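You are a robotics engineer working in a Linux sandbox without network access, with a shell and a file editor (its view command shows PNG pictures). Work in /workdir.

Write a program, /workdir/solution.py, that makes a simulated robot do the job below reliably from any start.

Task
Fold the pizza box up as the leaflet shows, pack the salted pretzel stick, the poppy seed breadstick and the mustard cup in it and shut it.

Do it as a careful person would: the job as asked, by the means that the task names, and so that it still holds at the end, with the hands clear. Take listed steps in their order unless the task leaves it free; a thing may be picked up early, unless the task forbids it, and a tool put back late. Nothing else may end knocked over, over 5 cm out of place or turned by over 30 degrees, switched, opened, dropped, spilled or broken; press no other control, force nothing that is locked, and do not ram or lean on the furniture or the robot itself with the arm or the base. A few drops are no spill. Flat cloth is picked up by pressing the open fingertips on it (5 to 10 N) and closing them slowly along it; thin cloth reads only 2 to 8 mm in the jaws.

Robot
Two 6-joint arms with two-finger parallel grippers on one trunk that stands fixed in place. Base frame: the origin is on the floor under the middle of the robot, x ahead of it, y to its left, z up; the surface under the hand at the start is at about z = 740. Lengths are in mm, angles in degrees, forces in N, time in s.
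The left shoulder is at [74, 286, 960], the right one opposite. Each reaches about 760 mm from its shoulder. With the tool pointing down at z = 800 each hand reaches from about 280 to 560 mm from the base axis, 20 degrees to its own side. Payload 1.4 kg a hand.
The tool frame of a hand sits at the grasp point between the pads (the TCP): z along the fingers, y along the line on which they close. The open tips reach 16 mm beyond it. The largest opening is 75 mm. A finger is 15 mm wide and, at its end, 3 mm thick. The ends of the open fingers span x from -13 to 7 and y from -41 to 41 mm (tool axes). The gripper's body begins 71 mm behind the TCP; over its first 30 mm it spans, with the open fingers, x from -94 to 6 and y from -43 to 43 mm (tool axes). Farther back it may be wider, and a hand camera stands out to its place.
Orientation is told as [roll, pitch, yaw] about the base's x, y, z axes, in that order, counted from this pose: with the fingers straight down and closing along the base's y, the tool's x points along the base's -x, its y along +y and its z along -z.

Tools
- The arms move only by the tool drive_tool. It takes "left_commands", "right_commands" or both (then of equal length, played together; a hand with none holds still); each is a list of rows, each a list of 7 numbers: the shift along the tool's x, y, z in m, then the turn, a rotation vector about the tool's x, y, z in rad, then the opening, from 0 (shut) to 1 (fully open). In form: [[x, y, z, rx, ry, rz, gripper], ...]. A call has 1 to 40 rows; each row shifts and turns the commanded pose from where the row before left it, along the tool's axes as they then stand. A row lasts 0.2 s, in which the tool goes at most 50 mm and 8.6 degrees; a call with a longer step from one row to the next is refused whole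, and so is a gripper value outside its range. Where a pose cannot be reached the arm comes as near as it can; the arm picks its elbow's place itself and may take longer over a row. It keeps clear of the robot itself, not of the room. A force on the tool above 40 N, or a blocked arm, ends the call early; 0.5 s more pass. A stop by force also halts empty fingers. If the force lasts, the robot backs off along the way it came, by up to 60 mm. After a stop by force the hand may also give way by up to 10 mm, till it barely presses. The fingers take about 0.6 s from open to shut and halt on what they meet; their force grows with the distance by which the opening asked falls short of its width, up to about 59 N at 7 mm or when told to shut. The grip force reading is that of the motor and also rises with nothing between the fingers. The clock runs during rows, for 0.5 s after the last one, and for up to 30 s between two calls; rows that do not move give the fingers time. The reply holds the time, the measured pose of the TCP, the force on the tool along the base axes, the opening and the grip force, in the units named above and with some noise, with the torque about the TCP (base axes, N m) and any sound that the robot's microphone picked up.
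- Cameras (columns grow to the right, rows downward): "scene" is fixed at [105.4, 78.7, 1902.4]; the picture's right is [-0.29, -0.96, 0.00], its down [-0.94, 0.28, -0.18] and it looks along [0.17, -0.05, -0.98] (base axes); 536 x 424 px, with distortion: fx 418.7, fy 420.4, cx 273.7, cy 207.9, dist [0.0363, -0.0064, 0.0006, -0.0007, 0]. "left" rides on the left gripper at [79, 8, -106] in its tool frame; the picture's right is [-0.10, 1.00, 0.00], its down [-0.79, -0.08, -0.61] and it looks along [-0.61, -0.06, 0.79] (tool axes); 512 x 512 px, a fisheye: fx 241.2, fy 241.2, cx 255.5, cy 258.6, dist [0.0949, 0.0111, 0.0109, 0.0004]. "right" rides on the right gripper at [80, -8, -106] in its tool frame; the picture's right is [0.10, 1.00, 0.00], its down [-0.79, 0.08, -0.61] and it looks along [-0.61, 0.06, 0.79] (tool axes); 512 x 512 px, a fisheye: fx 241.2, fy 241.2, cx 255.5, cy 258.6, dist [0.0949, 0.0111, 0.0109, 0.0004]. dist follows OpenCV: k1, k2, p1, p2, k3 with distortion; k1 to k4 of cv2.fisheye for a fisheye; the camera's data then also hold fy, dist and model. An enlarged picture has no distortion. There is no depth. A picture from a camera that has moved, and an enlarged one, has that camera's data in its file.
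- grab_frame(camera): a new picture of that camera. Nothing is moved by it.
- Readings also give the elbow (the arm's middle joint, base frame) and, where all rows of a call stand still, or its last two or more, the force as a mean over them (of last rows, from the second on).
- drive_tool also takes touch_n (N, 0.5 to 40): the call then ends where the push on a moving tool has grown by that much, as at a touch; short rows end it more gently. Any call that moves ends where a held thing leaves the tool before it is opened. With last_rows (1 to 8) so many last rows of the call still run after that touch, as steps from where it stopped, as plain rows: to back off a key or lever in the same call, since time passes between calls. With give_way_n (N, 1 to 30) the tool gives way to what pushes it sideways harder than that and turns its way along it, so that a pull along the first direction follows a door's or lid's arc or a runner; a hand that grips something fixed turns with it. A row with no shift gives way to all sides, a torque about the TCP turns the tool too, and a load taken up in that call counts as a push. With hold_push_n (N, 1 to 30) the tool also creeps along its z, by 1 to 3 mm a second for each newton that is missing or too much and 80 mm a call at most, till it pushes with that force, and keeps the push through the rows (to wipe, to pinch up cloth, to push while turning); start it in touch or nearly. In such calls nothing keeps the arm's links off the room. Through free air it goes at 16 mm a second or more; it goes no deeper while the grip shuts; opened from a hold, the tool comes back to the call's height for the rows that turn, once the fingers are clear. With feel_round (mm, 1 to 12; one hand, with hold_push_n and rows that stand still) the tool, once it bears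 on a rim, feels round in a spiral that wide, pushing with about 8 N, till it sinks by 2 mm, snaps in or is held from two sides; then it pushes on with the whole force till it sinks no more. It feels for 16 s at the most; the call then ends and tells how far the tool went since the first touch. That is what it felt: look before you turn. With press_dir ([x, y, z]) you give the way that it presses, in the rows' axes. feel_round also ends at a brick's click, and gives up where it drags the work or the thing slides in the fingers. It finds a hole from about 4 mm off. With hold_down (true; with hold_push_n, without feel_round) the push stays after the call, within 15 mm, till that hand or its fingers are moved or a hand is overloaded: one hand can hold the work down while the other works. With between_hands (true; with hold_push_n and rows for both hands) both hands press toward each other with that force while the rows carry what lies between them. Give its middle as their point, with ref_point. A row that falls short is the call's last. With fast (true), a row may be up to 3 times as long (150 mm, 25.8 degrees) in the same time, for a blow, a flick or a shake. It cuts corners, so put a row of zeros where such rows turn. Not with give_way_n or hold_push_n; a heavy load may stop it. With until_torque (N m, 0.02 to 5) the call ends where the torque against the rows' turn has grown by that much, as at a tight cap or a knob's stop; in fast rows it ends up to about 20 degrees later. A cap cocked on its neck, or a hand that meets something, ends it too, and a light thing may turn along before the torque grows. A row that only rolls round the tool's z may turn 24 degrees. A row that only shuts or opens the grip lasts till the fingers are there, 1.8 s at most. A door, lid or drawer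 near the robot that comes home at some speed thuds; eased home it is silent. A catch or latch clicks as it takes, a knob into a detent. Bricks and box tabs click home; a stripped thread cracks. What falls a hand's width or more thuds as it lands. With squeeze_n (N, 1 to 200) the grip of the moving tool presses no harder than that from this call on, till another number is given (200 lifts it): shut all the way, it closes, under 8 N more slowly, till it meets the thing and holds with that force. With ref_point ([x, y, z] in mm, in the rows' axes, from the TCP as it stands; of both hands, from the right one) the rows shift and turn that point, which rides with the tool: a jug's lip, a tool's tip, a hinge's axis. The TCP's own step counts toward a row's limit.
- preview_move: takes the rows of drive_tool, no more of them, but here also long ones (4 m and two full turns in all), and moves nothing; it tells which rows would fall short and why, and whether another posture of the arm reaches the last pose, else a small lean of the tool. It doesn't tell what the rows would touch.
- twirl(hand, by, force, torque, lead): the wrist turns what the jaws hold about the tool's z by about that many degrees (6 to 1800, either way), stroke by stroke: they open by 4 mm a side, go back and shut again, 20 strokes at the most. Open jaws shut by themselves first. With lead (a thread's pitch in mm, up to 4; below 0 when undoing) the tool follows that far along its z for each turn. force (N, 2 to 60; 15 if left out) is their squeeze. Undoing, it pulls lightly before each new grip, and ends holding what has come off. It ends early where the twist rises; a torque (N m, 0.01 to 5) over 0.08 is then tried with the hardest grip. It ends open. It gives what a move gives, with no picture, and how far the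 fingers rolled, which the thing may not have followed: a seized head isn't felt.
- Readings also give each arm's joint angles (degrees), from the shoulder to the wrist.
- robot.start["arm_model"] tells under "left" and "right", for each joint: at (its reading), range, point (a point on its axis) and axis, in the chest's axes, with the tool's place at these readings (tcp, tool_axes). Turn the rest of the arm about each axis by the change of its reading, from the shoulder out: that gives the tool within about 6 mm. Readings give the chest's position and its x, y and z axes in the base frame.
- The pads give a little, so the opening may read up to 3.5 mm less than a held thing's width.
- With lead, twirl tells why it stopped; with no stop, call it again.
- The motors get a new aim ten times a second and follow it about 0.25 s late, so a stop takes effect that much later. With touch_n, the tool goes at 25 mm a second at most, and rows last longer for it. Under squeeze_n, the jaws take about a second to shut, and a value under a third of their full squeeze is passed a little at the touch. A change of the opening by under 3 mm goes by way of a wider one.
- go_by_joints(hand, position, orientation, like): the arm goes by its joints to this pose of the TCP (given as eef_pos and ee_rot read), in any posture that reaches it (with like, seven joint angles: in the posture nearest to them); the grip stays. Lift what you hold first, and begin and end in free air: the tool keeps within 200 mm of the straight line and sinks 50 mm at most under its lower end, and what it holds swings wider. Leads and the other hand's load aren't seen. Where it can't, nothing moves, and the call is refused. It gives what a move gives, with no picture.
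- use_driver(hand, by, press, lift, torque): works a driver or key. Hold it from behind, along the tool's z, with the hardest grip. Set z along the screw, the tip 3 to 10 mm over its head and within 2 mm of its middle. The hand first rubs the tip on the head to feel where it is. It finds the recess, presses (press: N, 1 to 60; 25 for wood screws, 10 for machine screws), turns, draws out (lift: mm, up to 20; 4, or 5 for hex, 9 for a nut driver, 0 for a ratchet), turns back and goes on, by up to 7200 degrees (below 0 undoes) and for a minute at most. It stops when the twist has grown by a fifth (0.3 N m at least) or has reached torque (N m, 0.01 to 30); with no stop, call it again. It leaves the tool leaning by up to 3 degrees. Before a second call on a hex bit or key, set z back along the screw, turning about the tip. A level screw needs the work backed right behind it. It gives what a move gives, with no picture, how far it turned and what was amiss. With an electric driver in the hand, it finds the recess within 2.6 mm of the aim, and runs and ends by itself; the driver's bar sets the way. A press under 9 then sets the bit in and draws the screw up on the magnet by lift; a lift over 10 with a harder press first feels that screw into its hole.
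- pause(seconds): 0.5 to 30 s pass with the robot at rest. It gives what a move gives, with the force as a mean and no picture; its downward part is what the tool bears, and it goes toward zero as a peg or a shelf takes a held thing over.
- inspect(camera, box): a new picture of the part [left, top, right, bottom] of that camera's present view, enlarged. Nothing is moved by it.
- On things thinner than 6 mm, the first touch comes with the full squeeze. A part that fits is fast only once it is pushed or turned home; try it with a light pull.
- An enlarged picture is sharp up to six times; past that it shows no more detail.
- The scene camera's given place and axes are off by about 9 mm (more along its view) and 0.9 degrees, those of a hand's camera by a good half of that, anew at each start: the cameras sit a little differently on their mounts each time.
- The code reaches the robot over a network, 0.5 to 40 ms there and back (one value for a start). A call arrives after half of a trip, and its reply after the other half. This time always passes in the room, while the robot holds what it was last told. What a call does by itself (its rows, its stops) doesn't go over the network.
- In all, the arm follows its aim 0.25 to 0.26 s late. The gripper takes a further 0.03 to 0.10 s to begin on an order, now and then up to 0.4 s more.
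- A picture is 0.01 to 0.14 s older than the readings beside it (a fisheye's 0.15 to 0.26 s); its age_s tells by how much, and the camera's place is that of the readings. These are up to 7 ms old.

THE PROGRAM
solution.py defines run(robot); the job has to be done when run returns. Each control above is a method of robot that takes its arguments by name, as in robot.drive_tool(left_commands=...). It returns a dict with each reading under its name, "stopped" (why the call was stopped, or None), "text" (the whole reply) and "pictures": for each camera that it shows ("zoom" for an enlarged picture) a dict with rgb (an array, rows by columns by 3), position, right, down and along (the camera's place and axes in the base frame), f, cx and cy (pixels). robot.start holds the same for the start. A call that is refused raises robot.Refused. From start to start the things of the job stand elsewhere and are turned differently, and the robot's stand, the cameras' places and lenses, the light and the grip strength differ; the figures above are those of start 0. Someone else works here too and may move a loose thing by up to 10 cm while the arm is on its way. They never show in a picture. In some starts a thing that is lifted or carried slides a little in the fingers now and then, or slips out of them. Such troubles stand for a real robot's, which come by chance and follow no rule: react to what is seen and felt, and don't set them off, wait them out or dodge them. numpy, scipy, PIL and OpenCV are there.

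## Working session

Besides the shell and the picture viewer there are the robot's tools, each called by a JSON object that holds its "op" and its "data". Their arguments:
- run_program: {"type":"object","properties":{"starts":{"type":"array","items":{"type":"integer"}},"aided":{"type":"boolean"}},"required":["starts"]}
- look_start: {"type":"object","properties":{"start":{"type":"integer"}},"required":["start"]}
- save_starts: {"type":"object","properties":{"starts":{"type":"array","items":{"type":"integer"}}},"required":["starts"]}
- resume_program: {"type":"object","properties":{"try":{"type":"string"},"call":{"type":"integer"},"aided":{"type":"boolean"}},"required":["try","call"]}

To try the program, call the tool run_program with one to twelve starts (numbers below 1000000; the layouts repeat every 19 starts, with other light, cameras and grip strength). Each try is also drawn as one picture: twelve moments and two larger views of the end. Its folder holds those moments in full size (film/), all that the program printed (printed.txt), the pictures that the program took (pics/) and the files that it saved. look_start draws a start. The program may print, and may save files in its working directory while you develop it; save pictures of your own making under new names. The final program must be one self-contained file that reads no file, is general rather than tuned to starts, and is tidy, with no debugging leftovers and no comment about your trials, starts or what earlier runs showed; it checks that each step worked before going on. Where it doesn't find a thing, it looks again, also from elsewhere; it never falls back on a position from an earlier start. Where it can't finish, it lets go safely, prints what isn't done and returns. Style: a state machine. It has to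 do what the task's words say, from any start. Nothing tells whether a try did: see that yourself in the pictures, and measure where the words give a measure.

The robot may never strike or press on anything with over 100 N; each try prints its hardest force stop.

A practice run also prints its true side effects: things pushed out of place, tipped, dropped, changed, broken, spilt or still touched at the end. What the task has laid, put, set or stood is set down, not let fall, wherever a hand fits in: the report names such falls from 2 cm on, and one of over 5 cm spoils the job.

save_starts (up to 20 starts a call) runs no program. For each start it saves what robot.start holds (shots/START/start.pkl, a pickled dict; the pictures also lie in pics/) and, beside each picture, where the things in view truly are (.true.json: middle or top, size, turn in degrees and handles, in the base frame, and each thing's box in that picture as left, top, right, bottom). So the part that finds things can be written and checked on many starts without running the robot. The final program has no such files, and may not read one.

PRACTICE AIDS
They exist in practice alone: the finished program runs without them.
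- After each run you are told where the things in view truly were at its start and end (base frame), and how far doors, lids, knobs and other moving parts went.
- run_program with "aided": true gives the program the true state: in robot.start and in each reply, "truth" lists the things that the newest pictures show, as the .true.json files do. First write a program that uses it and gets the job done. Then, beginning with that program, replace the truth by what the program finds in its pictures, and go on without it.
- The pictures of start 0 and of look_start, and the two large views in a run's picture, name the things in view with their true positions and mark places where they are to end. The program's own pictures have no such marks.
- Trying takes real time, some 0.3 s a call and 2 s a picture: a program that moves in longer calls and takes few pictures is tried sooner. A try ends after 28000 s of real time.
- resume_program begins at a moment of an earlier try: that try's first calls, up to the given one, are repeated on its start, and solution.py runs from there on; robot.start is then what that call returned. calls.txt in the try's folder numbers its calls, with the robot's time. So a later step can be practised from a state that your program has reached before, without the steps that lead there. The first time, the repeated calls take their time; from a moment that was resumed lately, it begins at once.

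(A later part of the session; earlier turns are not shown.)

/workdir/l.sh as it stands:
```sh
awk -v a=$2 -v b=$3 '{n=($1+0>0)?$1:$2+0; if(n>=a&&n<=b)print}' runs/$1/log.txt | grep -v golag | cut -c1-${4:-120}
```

```bash
cd /workdir && cat src/h_job.py dev/rig.py dev/sum.py dev/ed.py
```

```text
# ---------------------------------------------------------------- the job

# Poses of the box (x, y, yaw; lid on the left) at which the hands reach their work best.
FAR_SIDE_SPOT, WORK_SPOT, WING_SPOT, PACK_SPOT = (352, -50, -3), (385, -58, 0), (380, -70, 35), (380, -55, -4)
FIRST_SPOTS = (330, -110, -5), (425, -20, 8)
UPRIGHT = 68
LOCKED = dict.fromkeys([*SIDES, 'near front ear', 'far front ear', 'front wall', 'wall top', 'inner wall'], 89.5)


class Job(Hands):
    """The state machine: each state looks at the work, does what is still missing and names the next state."""

    def __init__(self, robot):
        super().__init__(robot)
        self.tries = Counter()
        self.packed = []

    def attempt(self, what, limit=3):
        self.tries[what] += 1
        if self.tries[what] > limit:
            raise GiveUp(f'could not {what}')

    def bring_to(self, wish, slack=(12, 20, 6)):
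        """Moves the box to a spot unless it is there; tells whether it had to."""
        spot = self.table.spot(self.box, *wish)
        if self.box.near(spot, slack):
            return False
        self.attempt('move the box', 10)
        standing = [side for side in SIDES if self.box.angles[side] > UPRIGHT]
        if standing:
            self.carry(min(standing, key=lambda side: abs(self.box.world(PANELS[side].pivot)[0] - 380)), spot)
        else:
            self.drag(spot)
        return True

    def survey(self):
        """finding the flat box"""
        self.attempt('measure the flat box', 4)
        left, right = self.arms.values()
        self.park(left, right)
        sighting = max((find_blank(self.picture(camera)) for camera in ('scene', *HANDS)), key=lambda s: s.agreement)
        self.box, shots, fingertips = sighting.box, {}, {}
        for arm in left, right:
            shots[arm] = self.sight_from(arm, SURVEY)
            fingertips[arm] = self.sight_fingertips(arm)
            self.park(arm)
        shots[left] += self.sight_from(left, SURVEY[:1])
        if min(map(len, shots.values())) < 6:
            return self.survey
        self.box, cals, misses = calibrate(self.box, shots, fingertips)
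        if max(np.percentile(misses, 80), misses[len(shots[left]) - 1]) > 7:
            return self.survey
        for arm, cal in cals:
            arm.recalibrate(cal)
        self.table = Table(self.box, [sighting for _, sighting in shots[left] + shots[right]])
        self.front, self.rear = (right, left)[::self.box.lid_side]
        return self.fold_sides

    def fold_sides(self):
        """folding the side walls"""
        self.look_over_box()
        flat = [side for side in SIDES if self.box.angles[side] < UPRIGHT]
        if not flat:
            return self.fold_ears
        side = flat[-1] if self.box.world(vec(-148, -50, 0))[0] < 216 else flat[0]
        far = side == 'far side'
        wish, slack = FAR_SIDE_SPOT if far else WORK_SPOT, (12, 20, 6)
        if len(flat) == 2:
            wish, slack = np.clip(self.box.unmirrored(*self.box.pose), *FIRST_SPOTS), (35, 75, 9)
        if self.bring_to(wish, slack):
            return self.fold_sides
        self.attempt(f'fold the {side}', 7)
        u = np.clip(315 - self.box.pose[0], -35, -15) if far else 50
        self.hold(self.rear, vec(u, 55, 3), vec(.1, -.5, -1), 22, X * (3 if far else -3))
        self.look(self.front)
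        if self.box.angles[side] < 7:
            self.pinch_up(side)
        else:
            self.sweep_over(side, .4 if far else .2)
        self.release(self.rear)
        return self.fold_sides

    def fold_ears(self):
        """folding the four ears in"""
        self.look_over_box()
        if self.bring_to(WORK_SPOT):
            return self.fold_ears
        for end, sense, enough in ('back', 1, 88), ('front', -1, UPRIGHT):
            ears = [ear for ear in (f'far {end} ear', f'near {end} ear') if self.box.angles[ear] < enough]
            if ears:
                self.attempt(f'fold the {end} ears')
                worker, holder = (self.rear, self.front)[::sense]
                self.hold(holder, vec(0, -50 * sense, 3), vec(.1, .4 * sense, -1), 12)
                for ear in ears:
                    self.crease_ear(worker, ear)
                self.release(holder)
                return self.fold_ears
        return self.fold_front_wall

    def fold_front_wall(self):
        """folding the front wall over the ears"""
        if self.clicks >= 2:
            self.box, self.unsure = self.box.folded(LOCKED), {}
            return self.fold_back_wall
        self.look_over_box()
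        upright, curl = self.box.angles['front wall'], self.box.angles['wall top'] + self.box.angles['inner wall']
        if self.bring_to(WORK_SPOT):
            return self.fold_front_wall
        if upright < 11 and curl < 40:
            self.attempt('start the front wall')
            self.crease_front_wall()
            return self.fold_front_wall
        self.hold(self.rear, vec(-10, 75, 3), vec(.1, -.7, -1), 18)
        self.look(self.front)
        if curl < 40:
            self.attempt('curl the front wall')
            self.curl_front_wall()
        elif upright < 80:
            self.attempt('roll the inner wall over', 4)
            self.roll_inner_wall()
            self.seat_tabs()
        else:
            self.attempt('seat the tabs')
            self.move({self.front: [on_front_wall(self.box, 50, 80, step=FREE), on_front_wall(self.box, 50, -10, step=12)]})
            self.seat_tabs()
        self.release(self.rear)
        return self.fold_front_wall

    def wing_spot(self):
        return self.table.spot(self.box.folded({'back wall': 60}), *WING_SPOT).folded(self.box.angles)

    def fold_back_wall(self):
        """folding the back wall"""
        self.take_box()
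        if self.unsure:
            self.look_along_lid()
        if self.box.angles['back wall'] > 25:
            return self.fold_wings
        self.attempt('fold the back wall')
        self.swing_box(self.wing_spot().tipped(40))
        self.crease_back_wall()
        return self.fold_back_wall

    def fold_wings(self):
        """folding the lid's wings"""
        self.take_box()
        self.swing_box(self.wing_spot().tipped(max(0, 62 - self.box.angles['back wall'] - self.box.angles['lid'])))
        self.expect('back wall', self.box.angles['back wall'], 20, 56)
        self.look_along_lid()
        wings = [wing for wing in WINGS if self.box.angles[wing] < 80]
        if not wings:
            self.park(self.rear)
            return self.fold_flap
        self.attempt(f'fold the {wings[0]}')
        self.crease_wing(wings[0])
        return self.fold_wings

    def fold_flap(self):
        """folding the lid's flap"""
        self.take_box()
        self.swing_box(self.table.spot(self.box, *PACK_SPOT))
        self.expect('back wall', self.box.angles['back wall'], 20, 56)
        self.look_over_box()
        if self.box.angles['flap'] > 58:
            self.leave_box()
            return self.pack
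        self.attempt('fold the flap')
        self.crease_flap()
        return self.fold_flap

    def pack(self):
        """packing the box"""
        if len(self.packed) == len(THINGS):
            return self.shut
        thing = THINGS[len(self.packed)]
        self.attempt(f'pack the {thing.name}', 7)
        self.look_over_box()
        self.park(*self.free_arms())
        if not self.holding:
            self.pick_up(*self.seek(thing), thing)
        if self.holding and self.put_down(*self.holding):
            self.packed.append(thing)
        return self.pack

    def shut(self):
        """shutting the lid"""
        self.look_over_box()
        if self.box.angles['back wall'] + self.box.angles['lid'] > 174:
            return self.let_go
        self.attempt('shut the lid')
        self.lower_lid()
        self.tuck_flap()
        return self.shut

    def recover(self, upset):
        """Frees the hands that hold nothing, and finds a lost box from above."""
        self.resync()
        for arm in self.arms.values():
            if arm.width < 3:
                self.holding.pop(arm, None)
            arm.goal = arm.goal._replace(opening=0 if arm in self.holding else min(OPEN, arm.width + 20))
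        if 'box' not in self.holding.values():
            self.box = self.box.tipped(0)
        holder = self.pressing[:1]
        for arm in holder:
            self.move({arm: [arm.goal._replace(opening=0, force=-10 * Z, at=TIP * Z)]})
        for arm in [arm for arm in self.free_arms() if arm not in holder] + holder:
            self.move({arm: [arm.goal] * 2})
            self.release(arm, (30 * Z - 50 * arm.goal.R[:, 2]) * (arm.goal.p[2] < 960))
        self.resync()
        if isinstance(upset, Lost):
            self.park(*self.free_arms())
            self.box = search(self.box, [self.picture('scene')], 270, 60, self.unsure)

    def let_go(self):
        """setting down what is held and taking the hands clear"""
        for arm, load in list(self.holding.items()):
            if load == 'box':
                self.swing_box(self.table.spot(self.box, *PACK_SPOT))
                self.leave_box()
            else:
                self.pass_over_lid(arm, raised(load.pick, 70))
                self.move({arm: [load.pick._replace(step=6)]})
                self.open_and_rise(arm, load.pick, load.thing.width + 10)
        self.park(*self.arms.values())

    def work(self):
        state, upset = self.survey, None
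        while state:
            try:
                if upset:
                    self.attempt(f'finish {state.__doc__}', 5)
                    self.recover(upset)
                state, upset = state(), None
            except (Upset, self.robot.Refused) as error:
                upset = error
            except GiveUp as reason:
                print(f'Not done from {state.__doc__} on: {reason}.')
                state = None if state == self.let_go else self.let_go


def run(robot):
    Job(robot).work()


# ================= development rig
import pickle, inspect as _inspect, time as _time, traceback
np.set_printoptions(precision=1,suppress=True,linewidth=200)
SHORT={'near side':'ns','far side':'fs','front wall':'fw','wall top':'top','inner wall':'in','back wall':'bw','lid':'lid','flap':'flap','near wing':'nW','far wing':'fW','far front ear':'ffe','near front ear':'nfe','far back ear':'fbe','near back ear':'nbe'}
class Rig(Job):
    def __init__(s,robot):
        s.f=open('log.txt','w'); s.truth={}; s.fresh={}; s.n=0; s.raw=[]; s.old={}; s.states=[]; s.lidside=1
        if STATE:
            d=pickle.loads(bytes.fromhex(STATE)); pics=robot.start.get('pictures'); robot.start['pictures']={h:dict(position=ZERO,right=X,down=Y,along=Z) for h in HANDS}
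        Job.__init__(s,robot)
        if STATE:
            for h,a in s.arms.items(): a.__dict__.update(d[h]); a.goal=Goal(*d[h]['goal'])
            s.box=Box(*d['box']); s.table=Table.__new__(Table); s.table.edge=d['edge']; s.table.room=cv2.imdecode(d['room'],0).astype('f4')
            s.front,s.rear=(s.arms['right'],s.arms['left'])[::s.box.lid_side]; s.holding={s.arms[h]:'box' for h in d['holding']}; s.packed=list(THINGS[:d['packed']])
            s.__dict__.update(d['rest']); s.survey=getattr(s,d['state'])
        s.note(robot.start)
    def log(s,*a): print(re.sub(' +',' ',' '.join(map(str,a))).replace('[ ','['),file=s.f,flush=True)
    def dump(s,state):
        d={h:{**a.__dict__,'goal':tuple(a.goal)} for h,a in s.arms.items()}
        d.update(box=(*s.box.pose,s.box.angles,s.box.tip),edge=s.table.edge,room=cv2.imencode('.png',np.uint8(np.minimum(s.table.room,20)))[1],holding=[a.hand for a in s.holding],packed=len(s.packed),state=state,
                 rest={k:getattr(s,k) for k in ('unsure','tries','clicks','n','truth','lidside')})
        open('s%d.hex'%s.n,'w').write(pickle.dumps(d).hex())
    def note(s,r):
        f={x['name'].replace('pizza box ',''):x for x in r.get('truth',[])}
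        if 'pizza box' in f: s.lidside=1 if cosd(f['pizza box']['yaw'])>0 else -1
        n,fa=('near','far')[::s.lidside]
        f={k.replace('left',n).replace('right',fa).replace('lid ',''):v for k,v in f.items()}
        for v in f.values(): v['n']=s.n
        s.truth.update(f)
    def ask(s,control,**a):
        s.n+=1; r=Job.ask(s,control,**a); s.note(r)
        if control in('grab_frame','inspect'): s.raw.append(next(iter(r['pictures'].values())))
        elif control!='preview_move':
            s.moved=s.n
            odd=[l for l in r['text'].split('\n') if not l.startswith(('time','left_','right_','chest','left joints','right joints','stops so'))]
            if odd and (control=='drive_tool' or 'heard' in r['text']): s.log('  !!',s.n,str(odd)[:230])
        return r
    def view(s,arm):
        v=Job.view(s,arm); s.raw[-1]=(s.raw[-1],v.p,v.R,*arm.pose(),arm.width); return v
    def true_box(s):
        PV={'near side':(-96.5,0),'far side':(96.5,0),'back wall':(0,101.5),'front wall':(0,-101.5),'pizza box':(0,0)}
        F={k:v for k,v in s.truth.items() if v['n']>=getattr(s,'moved',0)}
        ang={k:v['now'] for k,v in F.items() if 'now' in v}; tip=F['pizza box']['tilt'] if 'pizza box' in F and s.box.tip else s.box.tip
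        a=[];b=[]
        for k,v in F.items():
            if k in PV: a.append((PV[k][0]*s.lidside,-101.5+(PV[k][1]+101.5)*cosd(tip))); b.append(v.get('pivot',v['centre'])[:2])
        if len(a)<2: return None,ang
        a=np.array(a)@[1,1j];b=np.array(b)@[1,1j]; z=((b-b.mean())*np.conj(a-a.mean())).sum()
        if 'pizza box' in F: z+=1e4*np.exp(1j*np.radians(F['pizza box']['yaw']))
        z/=abs(z); o=b.mean()-z*a.mean(); box=Box(o.real,o.imag,np.degrees(np.angle(z)),None,tip)
        if 'back wall' not in ang and 'flap' in F and 'lid' in F:
            d=box.local(vec(*F['flap']['pivot']))-box.local(vec(*F['lid']['pivot'])); ang['back wall']=(atand(d[2],d[1])+30)%360-30-ang['lid']
        return box,ang
    def changes(s):
        b=s.truth.get('pizza box'); new={SHORT[k]:round(v['now']) for k,v in s.truth.items() if 'now' in v}
        if b: new['box']=(*map(round,b['centre'][:2]),round(b['yaw']),b['tilt'])
        ch={k:v for k,v in new.items() if abs(np.subtract(v,s.old.get(k,0))).max()>1.5}; s.old.update(ch)
        return ' '.join('%s=%s'%kv for kv in ch.items())
    def move(s,ways,**o):
        who=[f.function for f in _inspect.stack(0)[1:3]][0]
        try: Job.move(s,ways,**o)
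        finally:
            if s.table and who!='go':
                t=''
                for a in ways:
                    p,R=a.pose(); at=a.goal.at*vec(1,0,0)+vec(0,np.sign(a.goal.at[1])*a.width/2,TIP); q,Rq,j=chain(a.hand,a.q); w=1/(STIFFNESS*FRICTION_LAG+.08)
                    F=np.linalg.lstsq(jacobian(j,q+Rq@at)*w[:,None],a.load()*w,rcond=None)[0]@s.box.axes
                    t+=' %s(%.0f %.0f %.0f) L(%.0f %.0f %.0f) F(%.0f %.0f %.0f)%.0f w%.1f'%(a.hand[0],*s.box.local(p+R@at),*(a.lag()@s.box.axes),*F,norm(s.reply[a.hand+'_ft_force']),a.width)
                t+=''.join(' H%.0f'%norm(s.reply[a.hand+'_ft_force']) for a in s.pressing if a not in ways)
                s.log('',s.n,who[:8]+t.replace('-0','0'),s.changes())
            elif s.table and max(norm(a.lag()) for a in ways)>6: s.log(' golag',s.n,[a.lag() for a in ways])
    def store(s,kind,**d):
        pickle.dump(dict(d,truth=s.truth,n=s.n,moved=getattr(s,'moved',0)),open('%s%d.pkl'%(kind,s.n),'wb'))
    def look(s,*arms):
        prior,unsure=s.box,dict(s.unsure); s.raw=[]; ok=True
        try: Job.look(s,*arms)
        except Lost:
            ok=False; s.log(' LOST')
            if not TRUTH: raise
        finally:
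            raw=list(s.raw)
            if s.truth and SCENE: s.ask('grab_frame',camera='scene')
            tb,ang=s.true_box(); b=s.box
            s.store('look',raw=raw,prior=(*prior.pose,prior.angles,prior.tip),unsure=unsure,true=tb and (*tb.pose,ang,tb.tip),who=_inspect.stack(0)[1].function)
            t=' look %d %s'%(s.n,b.pose)+''.join(' %s=%.0f'%(SHORT[k],b.angles[k]) for k in unsure)
            if tb: e=b.pose-tb.pose; e[2]=wrap(e[2]); t+=' ERR %s'%e+''.join(' %s%+.0f'%(SHORT[k],b.angles[k]-v) for k,v in ang.items() if abs(b.angles[k]-v)>2.5)
            s.log(t,'|',s.changes())
        if TRUTH: s.box=(tb or s.box).folded({**(prior.angles if TRUTH>1 else s.box.angles),**ang}); s.unsure={}
    def spot_thing(s,arm,t,*a):
        s.raw=[]; f=Job.spot_thing(s,arm,t,*a); c=s.truth.get(t.name)
        s.store('thing',raw=list(s.raw),name=t.name,box=(*s.box.pose,s.box.angles,s.box.tip))
        s.log(' thing',s.n,t.name[:7],'%.2f'%SCORES[-1],f and (f.foot,round(atand(f.axis[1],f.axis[0]))),c and (c['centre'],c['yaw'],c['tilt']))
        return Find(vec(*c['centre'][:2],c['foot_top_z'][0]),rz(c['yaw'])@X) if TRUTH and c else f
    def recover(s,upset):
        s.log('UPSET',s.n,repr(upset)[:300],traceback.extract_tb(upset.__traceback__)[2:4][-1].name); print('UPSET',s.n,str(upset)[:90]); Job.recover(s,upset)
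def _wrap(name):
    def state(s):
        if name==STOP: return None
        if name!='survey': s.dump(name)
        s.log('==',name,s.n,'t=%.0f'%s.reply['time']); s.states.append(name)
        r=getattr(Job,name)(s)
        if name=='survey':
            s.log(s.box.pose,[a.cal.round(2).tolist() for a in s.arms.values()],s.table and s.table.edge,[a.cast*100 for a in s.arms.values()])
            if s.table: cv2.imwrite('room.png',np.uint8(np.minimum(s.table.room*8,255)))
        return r
    state.__doc__=getattr(Job,name).__doc__; setattr(Rig,name,state)
for _n in 'survey fold_sides fold_ears fold_front_wall fold_back_wall fold_wings fold_flap pack shut'.split(): _wrap(_n)
_cal=calibrate
def calibrate(*a):
    r=_cal(*a); RIG.log('misses',r[2],[np.array([x[1].agreement*10 for x in v]) for v in a[1].values()],[len(v[1]) for v in a[2].values()]); return r
def run(robot):
    global RIG
    RIG=Rig(robot); t0=_time.process_time(); RIG.work()
    print(dict(Counter(RIG.states)).values(),'t',round(RIG.reply['time']),'cpu',round(_time.process_time()-t0),'clicks',RIG.clicks)
# summary of logs: sum.py runprefix
import sys,re,glob,numpy as np
for d in sorted(glob.glob(f'/workdir/runs/{sys.argv[1]}*')):
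    L=open(d+'/log.txt').read().split('\n'); out=[]; E=[]; ang={}; st=''
    for l in L:
        m=re.search(r'look (\d+) .*ERR \[(.*?)\]',l)
        if m: E.append(list(map(float,m[2].split())))
    off=np.median(E,0) if E else 0
    for l in L:
        tail=l.split('|')[-1] if 'look' in l else l
        ang.update(re.findall(r'(\w+)=(-?\d+)',tail))
        if l.startswith('=='): st=l.split()[1].replace('fold_','')[:5]; out.append(st if not out or st not in out else '+')
        elif l.startswith('UPSET'): out.append('<%s>'%l[6:70])
        elif '!!' in l and 'click' not in l: out.append('<%s>'%l[4:90])
        elif 'click' in l: out.append('c'*l.count('click'))
        elif l.startswith(' thing'):
            if ' None ' in l or float(re.search(r' (\d\.\d\d) ',l)[1])<.7: out.append('(%s)'%l[1:32])
        elif 'ERR' in l:
            m=re.search(r'look (\d+) \[.*?\](.*)ERR \[(.*?)\](.*)\|',l); e=np.array(list(map(float,m[3].split())))-off
            bad=[k+v for k,v in re.findall(r'(\w+)([+-]\d+)',m[4]) if k+'=' in m[2] and abs(int(v))>6]
            if bad or abs(e*(1,1,2.5)).max()>3.5: out.append('(%s %s %s)'%(m[1],e.round().astype(int),' '.join(bad)))
    print(d.split('/')[-1],re.sub(' +',' ',' '.join(out)).replace(' +','+'),'END',*('%s=%s'%(k,ang.get(k)) for k in('top','in','bw','lid','flap','nW','fW')))
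def rep(f,*pairs):
    import glob
    f=glob.glob('/workdir/src/%s_*.py'%f)[0] if len(f)==1 else f
    s=open(f).read()
    for a,b in zip(pairs[::2],pairs[1::2]):
        assert s.count(a)==1,(s.count(a),a)
        s=s.replace(a,b)
    open(f,'w').write(s)
def cut(f,a,b,new):
    import glob
    f=glob.glob('/workdir/src/%s_*.py'%f)[0] if len(f)==1 else f
    s=open(f).read(); assert s.count(a)==1,(s.count(a),a); i=s.index(a); j=s.index(b,i+1) if b else len(s)
    open(f,'w').write(s[:i]+new+s[j:])
```

```bash
cd /workdir && python3 dev/sum.py 084 | cut -c1-900; cat dev/dry.py; ls runs | tail -20
```

```text
084_start21 surve sides++++++++ ears <248 Upset('the right hand cannot reach [485. -77. 841.]') bring_> <254 Upset('the right hand cannot reach [489. -78. 861.]') releas> <260 Upset('the right hand cannot reach [489. -78. 861.]') releas> <266 Upset('the right hand cannot reach [489. -78. 861.]') releas> <272 Upset('the right hand cannot reach [489. -78. 861.]') releas> <278 Upset('the right hand cannot reach [489. -78. 861.]') releas> <284 Upset('the right hand cannot reach [489. -78. 861.]') releas> <290 Upset('the right hand cannot reach [489. -78. 861.]') releas> <296 Upset('the right hand cannot reach [489. -78. 861.]') releas> <302 Upset('the right hand cannot reach [489. -78. 861.]') releas> END top=None in=None bw=None lid=None flap=None nW=None fW=None
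084_start24 surve sides+ <113 ['right hand out of reach, approached as far as the arm can: row 1 (row 1: the arm> <113 Upset('a pose was out of reach') pinch_up> <117 ['stopped in row 2 (left hand): the arm was blocked (hand on something outside); t> <117 Upset('stopped in row 2 (left hand): the arm was blocked (ha>++++++ ears <242 Upset('the right hand cannot reach [485. -102. 841.]') bring> <248 Upset('the right hand cannot reach [486. -106. 859.]') relea> <254 Upset('the right hand cannot reach [485. -107. 858.]') relea> <260 Upset('the right hand cannot reach [485. -107. 859.]') relea> <266 Upset('the right hand cannot reach [485. -107. 858.]') relea> <272 Upset('the right hand cannot reach [485. -107. 858.]') relea> <278 Upset('the right hand cannot reach [485. -107. 859.]') relea> <284 Upset('the right hand cannot reach [485. -107. 859.]') relea> <290 Upset('the right hand cannot r
084_start26 surve sides+++++ ears++ front++ <331 ['stopped in row 1 (left hand): the held thing left the tool; the commanded pose i> <331 Upset('stopped in row 1 (left hand): the held thing left the>+ (348 [0 0 0] in+43 top-28)+ cc+ back_+ wings++ flap+ pack+++ shut+ END top=88 in=93 bw=88 lid=92 flap=87 nW=87 fW=89
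084_start28 surve sides++ <124 ["right hand out of reach, approached as far as the arm can: row 15 (row 15: the a> <124 Upset('a pose was out of reach') sweep_over>+ <147 ["right hand out of reach, approached as far as the arm can: row 15 (row 15: the a> <147 Upset('a pose was out of reach') sweep_over>+ <170 ["right hand out of reach, approached as far as the arm can: row 15 (row 15: the a> <170 Upset('a pose was out of reach') sweep_over>+ <193 ["right hand out of reach, approached as far as the arm can: row 16 (row 16: the a> <193 Upset('a pose was out of reach') sweep_over>+ <216 ["right hand out of reach, approached as far as the arm can: row 15 (row 15: the a> <216 Upset('a pose was out of reach') sweep_over>+ <239 ["right hand out of reach, approached as far as the arm can: row 16 (row 16: the a> <239 Upset('a pose was out of reach') sweep_over> END top=None in=None bw=None lid=No
084_start29 surve sides+++++ ears+++ front++ cc+ back_+ wings++ flap (446 [-1 -4 0] )+ pack+ (thing 511 poppy s 0.64 (array([) (532 [-4 -1 0] ) <532 Upset('the right hand cannot reach [377. 72. 844.]') put_dow>+ (540 [-4 1 0] ) <542 Upset('the right hand cannot reach [377. 74. 844.]') put_dow>+ <552 Upset('the right hand cannot reach [379. 74. 844.]') put_dow>+ (560 [-4 1 0] ) <562 Upset('the right hand cannot reach [377. 74. 844.]') put_dow>+ (570 [-4 1 0] ) <572 Upset('the right hand cannot reach [377. 74. 844.]') put_dow>+ (580 [-4 1 0] ) <582 Upset('the right hand cannot reach [377. 74. 844.]') put_dow> END top=88 in=91 bw=30 lid=-1 flap=70 nW=88 fW=89
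084_start34 surve sides++++++ ears+++ front++ cc+ back_+ wings++ flap+ pack (thing 488 salted 0.67 (array([4)+++ shut+ (635 [0 0 0] flap+7) END top=90 in=89 bw=88 lid=93 flap=86 nW=88 fW=89
# kinematic dry run of the job on all layouts
exec(open('/workdir/dev/off.py').read())
import inspect
class Fake:
    class Refused(Exception): pass
    def __init__(s,n): s.start=pickle.load(open(f'shots/{n}/start.pkl','rb'))
class Dry(Job):
    def __init__(s,n):
        super().__init__(Fake(n)); s.n=n; s.T={}
        for c in ('left','right','scene'): s.T.update(truth(f'shots/{n}/pics/000_{c}.true.json'))
        s.worst={}; s.rows=0; s.Q=[]
    def move(s,ways,**o):
        who=[f.function for f in inspect.stack(0)[1:4] if f.function not in('go','grip','<dictcomp>')][0]; n=0
        for arm,goals in ways.items():
            for g in goals:
                q,r=arm.aim(g); k=who+' '+arm.hand[0]; s.Q.append((who,arm.hand,g))
                if r<s.worst.get(k,(1,))[0]: s.worst[k]=(round(r),q.round().astype(int).tolist())
            try: n=max(n,len(arm.path(goals)))
            except Upset: s.worst['path '+who]=1; arm.goal=goals[-1]
            arm.q=arm.q_command=arm.q_wanted=arm.aim(arm.goal._replace(force=ZERO))[0]
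            arm.width=arm.goal.opening or {'pinch_up':70,'take_box':8.6,'pick_up':40,'put_down':40}.get(who,2.1)
        s.rows+=n+2.5
    def wait(s,t): s.rows+=t*5; s.clicks+=2*(inspect.stack(0)[1].function=='seat_tabs')
    def look(s,*a): s.unsure={}
    def view(s,a): pass
    def spot_thing(s,arm,t):
        if inspect.stack(0)[1].function=='put_down': return None
        c=s.T[t.name]; return Find(vec(*c['centre'][:2],c['foot_top_z'][0]),rz(c['yaw'])@X)
    def survey(s):
        t=s.T['pizza box']; s.box=Box(*t['centre'][:2],t['yaw']); l,r=s.arms.values(); s.front,s.rear=(r,l)[::s.box.lid_side]
        global sight_blank
        real=sight_blank; sight_blank=lambda *a:Sighting(0,0,1)
        for a in l,r: s.sight_from(a,SURVEY)
        sight_blank=real
        S=[sight_blank(View(p),s.box,90,12) for p in s.robot.start['pictures'].values()]
        s.table=Table(s.box,S)
        if not MAP: s.table.room[:]=99; s.table.edge=0
        return s.fold_sides
MAP=0; colour_cast=lambda *a:0
if __name__=='__main__':
  for n in map(int,sys.argv[1:]) if sys.argv[1:] else range(19):
    d=Dry(n); d.work(); print(n,round(d.rows/5),d.worst)
080_start12
080_start17
081_start12
081_start17
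081_start3
082_start12
083_start19
083_start20
083_start21
083_start23
083_start24
083_start25
083_start26
083_start27
084_start21
084_start24
084_start26
084_start28
084_start29
084_start34
```

```bash
cd /workdir && sh l.sh 084_start24 80 260 130 | head -90
```

```text
 look 85 [492.2 -27.1 -25.9] ERR [13.8 -2. 0.1] | box=(478, -25, -26, 0)
 87 hold r(-62 -62 5) L(2 2 -2) F(0 0 -7)10 w0.0 
 89 hold l(-60 240 4) L(0 0 -1) F(0 0 -8)14 w0.0 H10 
 91 drag r(-93 -101 7) L(-7 -13 -4) F(-2 -3 -7)8 w0.0 l(-216 161 5) L(-8 2 -2) F(-4 -1 -7)8 w0.0 box=(431, -19, -13, 0)
 93 release r(-58 -54 82) L(2 -2 0) F(0 0 0)2 w0.0 H9 
 95 release l(-77 232 80) L(-1 2 -1) F(0 0 -1)3 w0.0 
 look 100 [443.6 -21.3 -12.4] ERR [13.8 -3.4 0. ] | 
 102 hold l(47 51 7) L(3 4 -4) F(-3 1 -19)19 w0.0 
 look 104 [445.2 -21.2 -12.6] ERR [15.4 -3.2 -0.2] | 
 106 pinch_up r(-74 -52 5) L(2 -3 -2) F(6 -1 -18)23 w74.9 H18 
 108 pinch_up r(-74 -53 5) L(3 -2 -2) F(6 0 -19)23 w74.6 H19 ns=2
 110 pinch_up r(-77 -51 7) L(4 -4 -3) F(4 -1 -18)20 w69.1 H18 ns=35
 !! 113 ['right hand out of reach, approached as far as the arm can: row 1 (row 1: the arm would meet the other arm; short by 16.0
 113 pinch_up r(-84 -49 0) L(7 -6 66) F(3 3 4)18 w61.8 H19 
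UPSET 113 Upset('a pose was out of reach') pinch_up
 !! 117 ['stopped in row 2 (left hand): the arm was blocked (hand on something outside); the commanded pose is now the measured on
 117 recover l(48 50 8) L(-4 4 -8) F(-1 0 -12)3 w0.0 ns=16 box=(429, -18, -12, 0)
UPSET 117 Upset('stopped in row 2 (left hand): the arm was blocked (hand on something outside); the commanded pose is now the meas
 121 recover l(47 51 5) L(0 1 -1) F(0 0 -10)11 w0.0 
 123 recover r(-113 -50 14) L(0 0 0) F(0 0 0)1 w49.0 H11 
 125 release r(-95 -53 90) L(-1 2 0) F(0 0 0)7 w49.0 H11 
 127 recover l(47 51 5) L(0 1 -1) F(0 0 -10)11 w0.0 
 129 release l(41 75 79) L(1 0 0) F(0 0 0)4 w0.0 
 look 134 [443.6 -20.7 -12.3] ns=16 ERR [14.5 -2.8 0.1] | 
 136 hold l(47 53 7) L(3 2 -4) F(-2 0 -19)19 w0.0 
 look 138 [444.6 -21.9 -12.5] ERR [15.6 -3.9 -0.1] | 
 140 sweep_ov r(-144 -41 -1) L(0 -1 3) F(4 0 0)5 w50.6 H19 
 142 sweep_ov r(-105 -46 36) L(1 4 -2) F(5 1 0)8 w50.6 H17 ns=80 box=(431, -21, -11, 0)
 144 sweep_ov r(-72 -44 28) L(2 -1 3) F(6 0 -4)11 w50.6 H18 ns=135 nfe=-2 nbe=-2
 147 sweep_ov r(-113 -42 73) L(0 0 -1) F(0 0 0)2 w50.2 H19 ns=80
 149 release l(46 51 84) L(1 1 -2) F(0 0 0)13 w0.0 
 look 154 [445.4 -23.1 -10.9] ns=79 ERR [14.2 -2.3 0.2] | 
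 158 carry r(-99 -44 85) L(1 -1 0) F(0 0 0)2 w45.1 
 160 grip r(-99 -47 23) L(0 2 3) F(0 0 1)1 w2.2 ns=84
 162 carry r(-96 -46 25) L(-3 1 0) F(-1 0 0)3 w2.2 box=(341, -47, -3, 0)
 164 carry r(-97 -46 85) L(-1 1 0) F(0 0 1)2 w44.5 ns=80
 look 169 [354.1 -50.2 -2.9] ERR [14. -3.2 -0. ] ns+3 | 
 171 hold l(-36 55 6) L(1 0 -3) F(3 -1 -25)24 w0.0 
 look 173 [355.6 -49.8 -3.2] ERR [15.4 -2.6 -0.3] ns+3 | 
 175 pinch_up r(72 -54 8) L(0 -1 -5) F(-6 -1 -19)21 w74.6 H23 
 177 pinch_up r(75 -55 7) L(-2 0 -4) F(-6 0 -19)19 w71.0 H23 
 179 pinch_up r(75 -55 8) L(9 0 -2) F(-2 -1 -19)19 w49.0 H23 fs=5
 182 pinch_up r(75 -56 63) L(0 1 0) F(0 0 0)13 w74.9 H24 
 184 release l(-38 53 83) L(0 1 -2) F(0 0 -1)5 w0.0 
 look 189 [354. -49.7 -2.9] fs=6 ERR [13.4 -2.4 0.2] ns+3 | 
 191 hold l(-36 54 6) L(1 1 -3) F(3 -1 -24)25 w0.0 
 look 193 [354.8 -50.2 -3. ] ERR [14.2 -3. 0. ] ns+4 | 
 195 pinch_up r(73 -55 8) L(-1 0 -5) F(-6 0 -19)21 w74.6 H23 
 197 pinch_up r(75 -55 7) L(-3 0 -4) F(-6 0 -18)19 w71.7 H23 
 199 pinch_up r(79 -57 9) L(-3 2 -5) F(-3 0 -18)19 w65.3 H22 fs=36
 202 pinch_up r(73 -55 63) L(2 0 0) F(0 0 0)12 w74.9 H24 fs=14
 204 release l(-37 52 83) L(0 2 -1) F(0 0 -1)2 w0.0 
 look 209 [354.2 -49.5 -2.9] fs=14 ERR [13.6 -2.2 0.2] ns+3 | 
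 211 hold l(-37 54 6) L(2 1 -3) F(3 0 -24)23 w0.0 
 look 213 [355.3 -49.8 -3.1] ERR [14.7 -2.6 -0.1] ns+3 | 
 215 sweep_ov r(145 -42 5) L(0 1 -3) F(-4 0 -2)14 w50.6 H24 
 217 sweep_ov r(128 -45 44) L(-22 7 -8) F(-7 2 0)14 w50.6 H23 fs=46 box=(340, -48, -3, 5)
 219 sweep_ov r(69 -46 31) L(0 1 0) F(-5 0 -5)10 w50.2 H22 ffe=-3 fs=136 fbe=-3 box=(339, -48, -4, 0)
 222 sweep_ov r(112 -38 76) L(1 0 -3) F(0 0 -1)2 w49.9 H23 ffe=-1 fs=80 fbe=-1
 224 release l(-39 52 83) L(0 2 -2) F(0 0 -1)4 w0.0 
 look 229 [353.4 -50.6 -4. ] fs=81 ERR [14.4 -2.6 0. ] ns+3 | 
 look 234 [353.3 -50.5 -4. ] ERR [14.3 -2.5 0. ] ns+3 | 
 238 carry r(98 -47 86) L(0 2 -1) F(0 0 0)12 w45.1 
 240 grip r(97 -46 25) L(2 1 1) F(0 0 0)2 w2.2 fs=85 box=(337, -49, -4, 0)
 242 carry r(91 -52 22) L(8 7 3) F(1 1 0)4 w2.2 fs=83 box=(380, -50, 0, 4)
 242 carry r(91 -52 22) L(8 7 3) F(1 1 0)4 w2.2 
UPSET 242 Upset('the right hand cannot reach [485. -102. 841.]') bring_to
 244 recover l(-154 538 275) L(-1 0 -1) F(0 0 -1)3 w74.6 fs=85 box=(368, -57, 0, 0)
 246 release l(-152 539 276) L(-2 -1 -1) F(0 0 -1)2 w74.6 
 248 recover r(93 -50 24) L(-1 0 -1) F(0 0 -1)1 w22.1 fs=80 box=(366, -57, 0, 0)
 248 release r(93 -50 24) L(0 0 0) F(0 0 -1)1 w22.1 
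UPSET 248 Upset('the right hand cannot reach [486. -106. 859.]') release
 250 recover l(-152 539 276) L(0 0 0) F(0 0 0)2 w74.6 
 252 release l(-152 539 275) L(0 0 0) F(0 0 0)2 w74.6 
 254 recover r(92 -50 23) L(1 0 0) F(0 0 0)1 w42.2 
 254 release r(92 -50 23) L(0 0 0) F(0 0 0)1 w42.2 
UPSET 254 Upset('the right hand cannot reach [485. -107. 858.]') release
 256 recover l(-152 539 276) L(0 0 0) F(0 0 0)2 w74.6 
 258 release l(-152 539 275) L(0 0 0) F(0 0 0)2 w74.6 
 260 recover r(92 -50 24) L(0 0 0) F(0 0 0)2 w62.1 
 260 release r(92 -50 24) L(0 0 0) F(0 0 0)2 w62.1 
UPSET 260 Upset('the right hand cannot reach [485. -107. 859.]') release
```

```bash
cd /workdir && sh l.sh 084_start28 80 135 260 | head -30; echo; sh l.sh 084_start26 315 375 130
```

```text
 look 83 [355.4 -68.4 17.8] ERR [-3.6 5.6 0.7] | box=(359, -74, 17, 0)
 85 hold r(5 -60 3) L(1 0 0) F(0 0 -7)11 w0.0 
 87 hold l(61 241 4) L(-1 -1 -1) F(0 0 -9)10 w0.0 H9 
 89 drag r(3 -48 4) L(-5 -1 -1) F(-2 1 -7)6 w0.0 l(85 243 4) L(24 -8 -1) F(5 -1 -10)11 w0.0 box=(362, -67, 13, 0)
 91 release r(12 -59 80) L(-3 1 -1) F(0 0 -1)2 w0.0 H12 
 93 release l(44 242 81) L(-1 3 -2) F(0 0 -2)2 w0.0 
 look 98 [358.5 -62.1 13.7] ERR [-3.5 4.9 0.6] | 
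 100 hold l(47 53 5) L(3 2 -2) F(-2 0 -17)16 w0.0 
 look 102 [359. -61.9 13.6] ERR [-3. 5.1 0.5] | 
 104 pinch_up r(-72 -52 5) L(0 -3 -2) F(6 0 -18)18 w75.0 H17 
 106 pinch_up r(-79 -54 3) L(4 -1 0) F(6 0 -19)16 w67.6 H17 
 108 pinch_up r(-85 -54 4) L(2 -1 1) F(3 0 -16)16 w54.6 H16 ns=9
 111 pinch_up r(-81 -54 63) L(2 -1 0) F(0 -1 -1)6 w75.0 H15 
 113 release l(48 52 80) L(-1 1 0) F(0 0 -1)4 w0.0 
 look 118 [359.3 -60.9 13.7] ns=11 ERR [-3.1 6.1 0.4] | 
 120 hold l(46 53 6) L(4 2 -3) F(-2 1 -16)17 w0.0 
 look 122 [359. -61. 13.7] ERR [-3.2 6. 0.5] | 
 !! 124 ["right hand out of reach, approached as far as the arm can: row 15 (row 15: the arm would meet the robot's body; short by 4.0 mm and 0.0 degrees)"]
 124 sweep_ov r(-158 -45 44) L(12 2 -43) F(22 5 -68)2 w49.6 H17 
UPSET 124 Upset('a pose was out of reach') sweep_over
 128 recover l(49 54 5) L(-1 1 0) F(0 0 -10)12 w0.0 
 130 recover r(-126 -42 48) L(-4 -1 -1) F(-1 0 1)2 w69.3 H12 
 132 release r(-136 -50 127) L(0 -1 -1) F(0 0 -1)2 w69.5 H12 
 134 recover l(49 54 5) L(0 1 0) F(0 0 -10)12 w0.0 

 315 roll_inn l(-2 -56 63) L(2 -2 -5) F(0 2 -6)5 w49.0 H20 in=10 top=68 fs=84 ffe=109 ns=84 nfe=109
 317 roll_inn l(-2 -56 60) L(2 -2 -10) F(0 0 -11)11 w49.0 H20 in=16
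 319 roll_inn l(-1 -61 45) L(1 0 -3) F(0 -3 -11)11 w46.0 H20 in=21 top=86 fw=89 fs=92 ffe=104 ns=91 nfe=99
 321 roll_inn l(-1 -63 44) L(1 -3 -11) F(0 -3 -13)13 w41.4 H20 in=28 top=82 ffe=102 nfe=97
 323 roll_inn l(-1 -63 43) L(1 -2 -10) F(0 -4 -13)13 w41.4 H21 in=30
 325 roll_inn l(-3 -79 19) L(3 6 6) F(0 -3 -4)8 w32.7 H20 in=57 top=97 fs=90 ffe=90 nfe=90
 327 roll_inn l(-3 -78 18) L(3 5 7) F(0 -2 -3)5 w32.3 H20 
 329 roll_inn l(-3 -77 18) L(3 5 7) F(0 -2 -3)3 w32.3 H21 
 !! 331 ['stopped in row 1 (left hand): the held thing left the tool; the commanded pose is now the measured one']
 331 roll_inn l(-4 -80 18) L(4 -1 1) F(0 -1 -4)1 w23.2 H1 in=62
UPSET 331 Upset('stopped in row 1 (left hand): the held thing left the tool; the commanded pose is now the measured one') roll_inn
 335 recover r(-12 76 5) L(-1 0 0) F(0 0 -10)10 w0.0 
 337 recover l(-3 -90 18) L(1 -2 0) F(0 0 0)1 w42.9 H10 in=52 top=93
 339 release l(-2 -89 100) L(0 -2 -2) F(0 0 -1)4 w42.9 H11 in=34 top=56 fw=52 fs=82 ffe=82 ns=80 nfe=80
 341 recover r(-12 76 5) L(-1 0 0) F(0 0 -10)11 w0.0 
 343 release r(-16 106 76) L(0 -1 0) F(0 -1 -1)3 w0.0 
 look 348 [389.5 37.6 -184.9] fw=51 top=28 in=77 ERR [-3.7 1.6 0.4] in+43 top-28 fbe+4 | 
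 352 carry l(-99 -45 85) L(1 0 0) F(0 0 0)3 w45.2 
 354 grip l(-99 -47 24) L(0 2 2) F(0 0 1)2 w2.3 ns=85 nfe=83
 356 carry l(-98 -46 25) L(0 1 1) F(0 0 1)4 w2.3 box=(388, 54, 176, 0)
 358 carry l(-97 -47 86) L(-2 2 0) F(0 0 0)3 w44.5 ns=81 nfe=80
 look 363 [384.7 56.5 -183.4] ERR [-3.7 1.9 0.4] in+43 top-28 fbe+4 | 
 365 hold r(-14 75 5) L(4 0 -2) F(0 0 -19)21 w0.0 
 look 367 [386.5 57.6 -183.3] ERR [-1.9 3. 0.5] in+43 top-28 fbe+4 | 
 369 roll_inn l(-1 -111 40) L(1 1 1) F(0 2 1)6 w74.9 H22 in=32 top=53 fw=78 fs=80 ffe=87 ns=78 nfe=90
 371 roll_inn l(-2 -105 41) L(2 1 2) F(0 3 0)4 w74.9 H20 top=48 fw=86 ffe=94 nfe=98
 373 roll_inn l(-1 -64 79) L(1 -1 0) F(0 3 0)6 w53.6 H22 top=46 fw=89 ffe=97 nfe=101
 375 roll_inn l(-1 -59 69) L(1 0 0) F(0 2 -1)3 w51.3 H20 ffe=95 ns=80 nfe=98
```

```bash
cd /workdir && grep -E "look|thing|==" runs/084_start29/log.txt | cut -c1-110 | grep -v "^==" | awk 'NR%3==0' | head -30; head -3 runs/084_start29/log.txt | cut -c1-900; ls runs/084_start29 | grep -v -E "pkl|hex"
```

```text
 look 103 [450.4 -54.9 -12.8] ns=14 ERR [1.5 8.4 1.3] | 
 look 138 [352.5 -52. -3.1] ERR [0.9 5.7 1. ] | 
 look 162 [353.4 -51.3 -3.5] ERR [2. 6.3 0.7] | 
 look 198 [383.5 -56.6 0. ] ERR [1.3 6. 1. ] | 
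 look 265 [384.1 -55.4 -0. ] ERR [1.3 7.2 1. ] fbe+4 ffe-3 | 
 look 312 [385.4 -56.6 0.1] fw=34 top=56 ERR [1.6 8. 1.1] fw-5 top+6 fbe+4 ffe-3 | 
 look 400 [376.8 -68.5 36.4] bw=40 ERR [2.2 6.2 1.4] fbe+4 | 
 look 438 [377. -65.6 35.2] bw=36 ERR [2.3 6.1 1.3] in-3 fbe+4 flap+9 | 
 look 470 [379.9 -59. -4.3] ERR [-0.1 5.5 1.2] in-3 fbe+4 | 
 thing 483 salted 0.88 (array([533.5, -436.7, 752. ]), 114) ([525.0, -443.0, 766.0], 113.0, 0)
 look 506 [379.4 -59.1 -4.4] ERR [-0.5 5.4 1.1] in-3 fbe+4 | 
 thing 519 poppy s 0.91 (array([598. , -407.8, 752. ]), 108) ([590.0, -417.0, 766.0], 108.0, 0)
 look 550 [377.8 75.4 -5.3] ERR [-1. 8.4 1.2] in-3 fbe+4 | 
 look 580 [376.1 74.7 -5.4] ERR [-2.8 7.8 1. ] in-3 fbe+4 | 
== survey 0 t=0
misses [1.2 2.2 2.5 3.3 1.5 1.5 1.4 1.6 4.4 2. 1.7 1.8 1.5 2.7 3.3 2.2 3.2 2.7 1.7 2.3 1.7] [array([9.8, 9.5, 9.5, 9.1, 9.4, 9.2, 9.3, 9.4, 8.7, 9.4, 9.7]), array([9.4, 9.4, 9.1, 9.2, 9.2, 9. , 9. , 9.2, 8.7, 9.6])] [2, 2]
[449.7 -54.9 -13. ] [[1.03, -0.54, 0.81, 1.22, -1.35, -0.47, 0.05, 0.03, 0.53, 0.65, 2.06, 2.53, -1.49, 0.44, -0.73, 0.26, 2.32, -4.13, 1.15, 0.65, 0.09, -0.07], [0.73, -0.22, 0.34, -2.44, 0.69, -4.27, 0.07, 0.04, 0.64, 0.71, -2.07, -2.83, 2.02, -0.25, -0.61, 0.18, -6.06, -6.39, 8.23, -0.56, -0.32, -0.2]] 290 [array([1.5, 0.3]), array([3.6, 1.7])]
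calls.txt
film
film.png
log.txt
pics
printed.txt
room.png
solution.py
```

```bash
cd /workdir && sh l.sh 084_start29 470 542 150; grep -i -E "moved|someone|nudge" runs/084_start29/printed.txt runs/084_start29/calls.txt | head
```

```text
 look 470 [379.9 -59. -4.3] ERR [-0.1 5.5 1.2] in-3 fbe+4 | 
 thing 475 salted 0.79 (array([532.9, -431.5, 752. ]), 116) ([525.0, -443.0, 766.0], 113.0, 0)
 thing 480 salted 0.91 (array([531.5, -431.1, 752. ]), 114) ([525.0, -443.0, 766.0], 113.0, 0)
 thing 483 salted 0.88 (array([533.5, -436.7, 752. ]), 114) ([525.0, -443.0, 766.0], 113.0, 0)
 485 pick_up r(182 -365 13) L(0 -1 4) F(0 0 1)3 w58.9 
 487 pick_up r(184 -365 13) L(-2 -1 4) F(0 0 1)2 w30.8 
 489 pick_up r(184 -365 85) L(-2 -1 2) F(0 0 0)4 w30.8 
 491 pass_ove r(51 3 85) L(-1 0 3) F(0 0 1)5 w30.8 
 look 494 [381.4 -58. -4.3] ERR [1.6 6.4 1.1] in-3 fbe+4 | 
 496 put_down r(49 2 4) L(1 1 4) F(0 0 1)1 w30.8 
 498 open_and r(49 3 4) L(1 0 4) F(0 0 1)1 w46.9 
 500 open_and r(51 4 99) L(-1 -1 0) F(0 0 0)1 w75.0 
 thing 501 salted 0.80 (array([433.7, -61.7, 743. ]), 86) ([429.0, -72.0, 757.0], -95.0, 0)
 look 506 [379.4 -59.1 -4.4] ERR [-0.5 5.4 1.1] in-3 fbe+4 | 
 thing 511 poppy s 0.64 (array([589.4, -402. , 752. ]), 102) ([590.0, -417.0, 766.0], 108.0, 0)
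 thing 516 poppy s 0.88 (array([599.3, -412.1, 752. ]), 108) ([590.0, -417.0, 766.0], 108.0, 0)
 thing 519 poppy s 0.91 (array([598. , -407.8, 752. ]), 108) ([590.0, -417.0, 766.0], 108.0, 0)
 521 pick_up r(245 -336 17) L(2 0 3) F(0 0 0)1 w59.3 
 523 pick_up r(245 -336 15) L(1 1 5) F(0 0 0)3 w30.8 
 525 pick_up r(247 -336 89) L(0 1 2) F(0 0 0)8 w30.8 
 529 pass_ove r(1 6 88) L(0 1 3) F(0 0 0)2 w31.1 box=(379, 67, -6, 0)
 look 532 [375.9 73. -5.2] ERR [-2.9 6. 1.2] in-3 fbe+4 | 
 532 put_down r(16 -126 89) L(0 1 3) F(0 0 0)3 w30.8 
UPSET 532 Upset('the right hand cannot reach [377. 72. 844.]') put_down
 534 recover l(-184 390 276) L(0 0 0) F(0 0 0)1 w75.0 
 536 release l(-184 389 276) L(0 0 0) F(0 0 0)1 w75.0 
 look 540 [375.9 75.1 -5.4] ERR [-3. 8.1 1.1] in-3 fbe+4 | 
 542 pass_ove r(16 -128 88) L(0 0 3) F(0 1 0)2 w30.8 
UPSET 542 Upset('the right hand cannot reach [377. 74. 844.]') put_down
```

View /workdir/runs/084_start29/film.png

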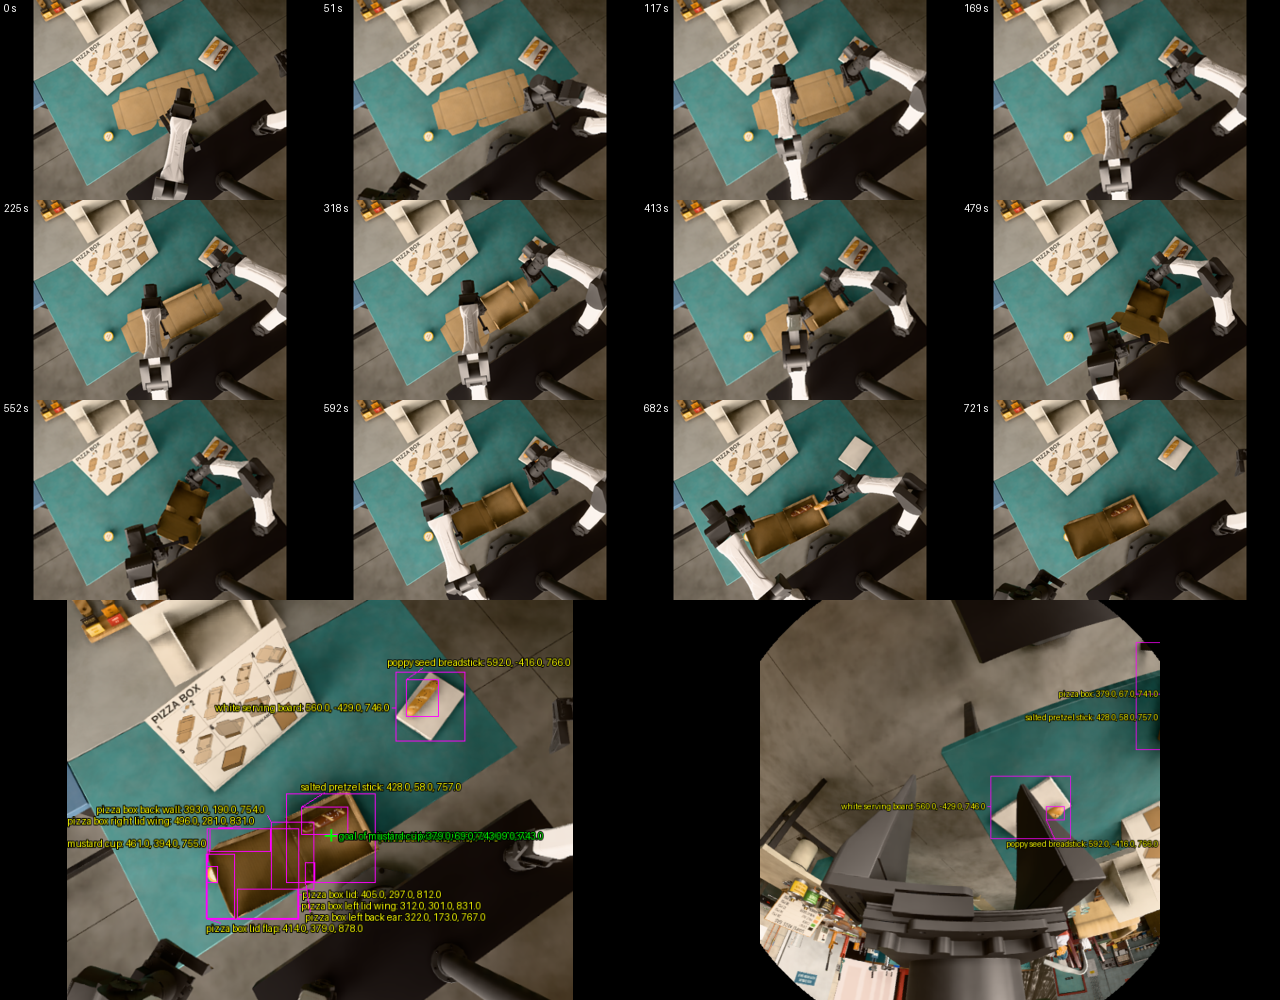

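```bash
cd /workdir && ls runs/084_start29/film runs/084_start29/pics | tail -40 | tr '\n' ' '; sed -n '520,534p' runs/084_start29/calls.txt | cut -c1-200; cat mont.py
```

```text
530_scene.json 530_scene.png 537_right.json 537_right.png 540_right.json 540_right.png 541_left.json 541_left.png 542_scene.json 542_scene.png 547_right.json 547_right.png 552_right.json 552_right.png 555_right.json 555_right.png 567_right.json 567_right.png 568_scene.json 568_scene.png 575_left.json 575_left.png 576_scene.json 576_scene.png 585_left.json 585_left.png 586_scene.json 586_scene.png 595_left.json 595_left.png 596_scene.json 596_scene.png 605_left.json 605_left.png 606_scene.json 606_scene.png 615_left.json 615_left.png 616_scene.json 616_scene.png 520 647.5 s preview_move
521 649.4 s drive_tool
522 649.5 s preview_move
523 652.2 s drive_tool
524 652.2 s preview_move
525 653.9 s drive_tool
526 654.0 s preview_move
527 660.5 s drive_tool
528 660.5 s preview_move
529 661.2 s drive_tool
530 662.2 s pause
531 662.2 s grab_frame
532 662.4 s grab_frame
533 662.5 s preview_move
534 663.4 s drive_tool
import sys
from PIL import Image, ImageDraw
# usage: mont.py cols scale files...
cols=int(sys.argv[1]); sc=float(sys.argv[2]); fs=sys.argv[3:]
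ims=[Image.open(f).convert('RGB') for f in fs]
ims=[i.resize((int(i.width*sc),int(i.height*sc)),Image.LANCZOS) for i in ims]
w=max(i.width for i in ims);h=max(i.height for i in ims)
W=Image.new('RGB',(w*cols,h*((len(ims)+cols-1)//cols)))
for k,i in enumerate(ims):
    ImageDraw.Draw(i).text((2,2),fs[k].split('/')[-1][:-4],fill=(255,0,0))
    W.paste(i,((k%cols)*w,(k//cols)*h))
W.save('m.png')
```

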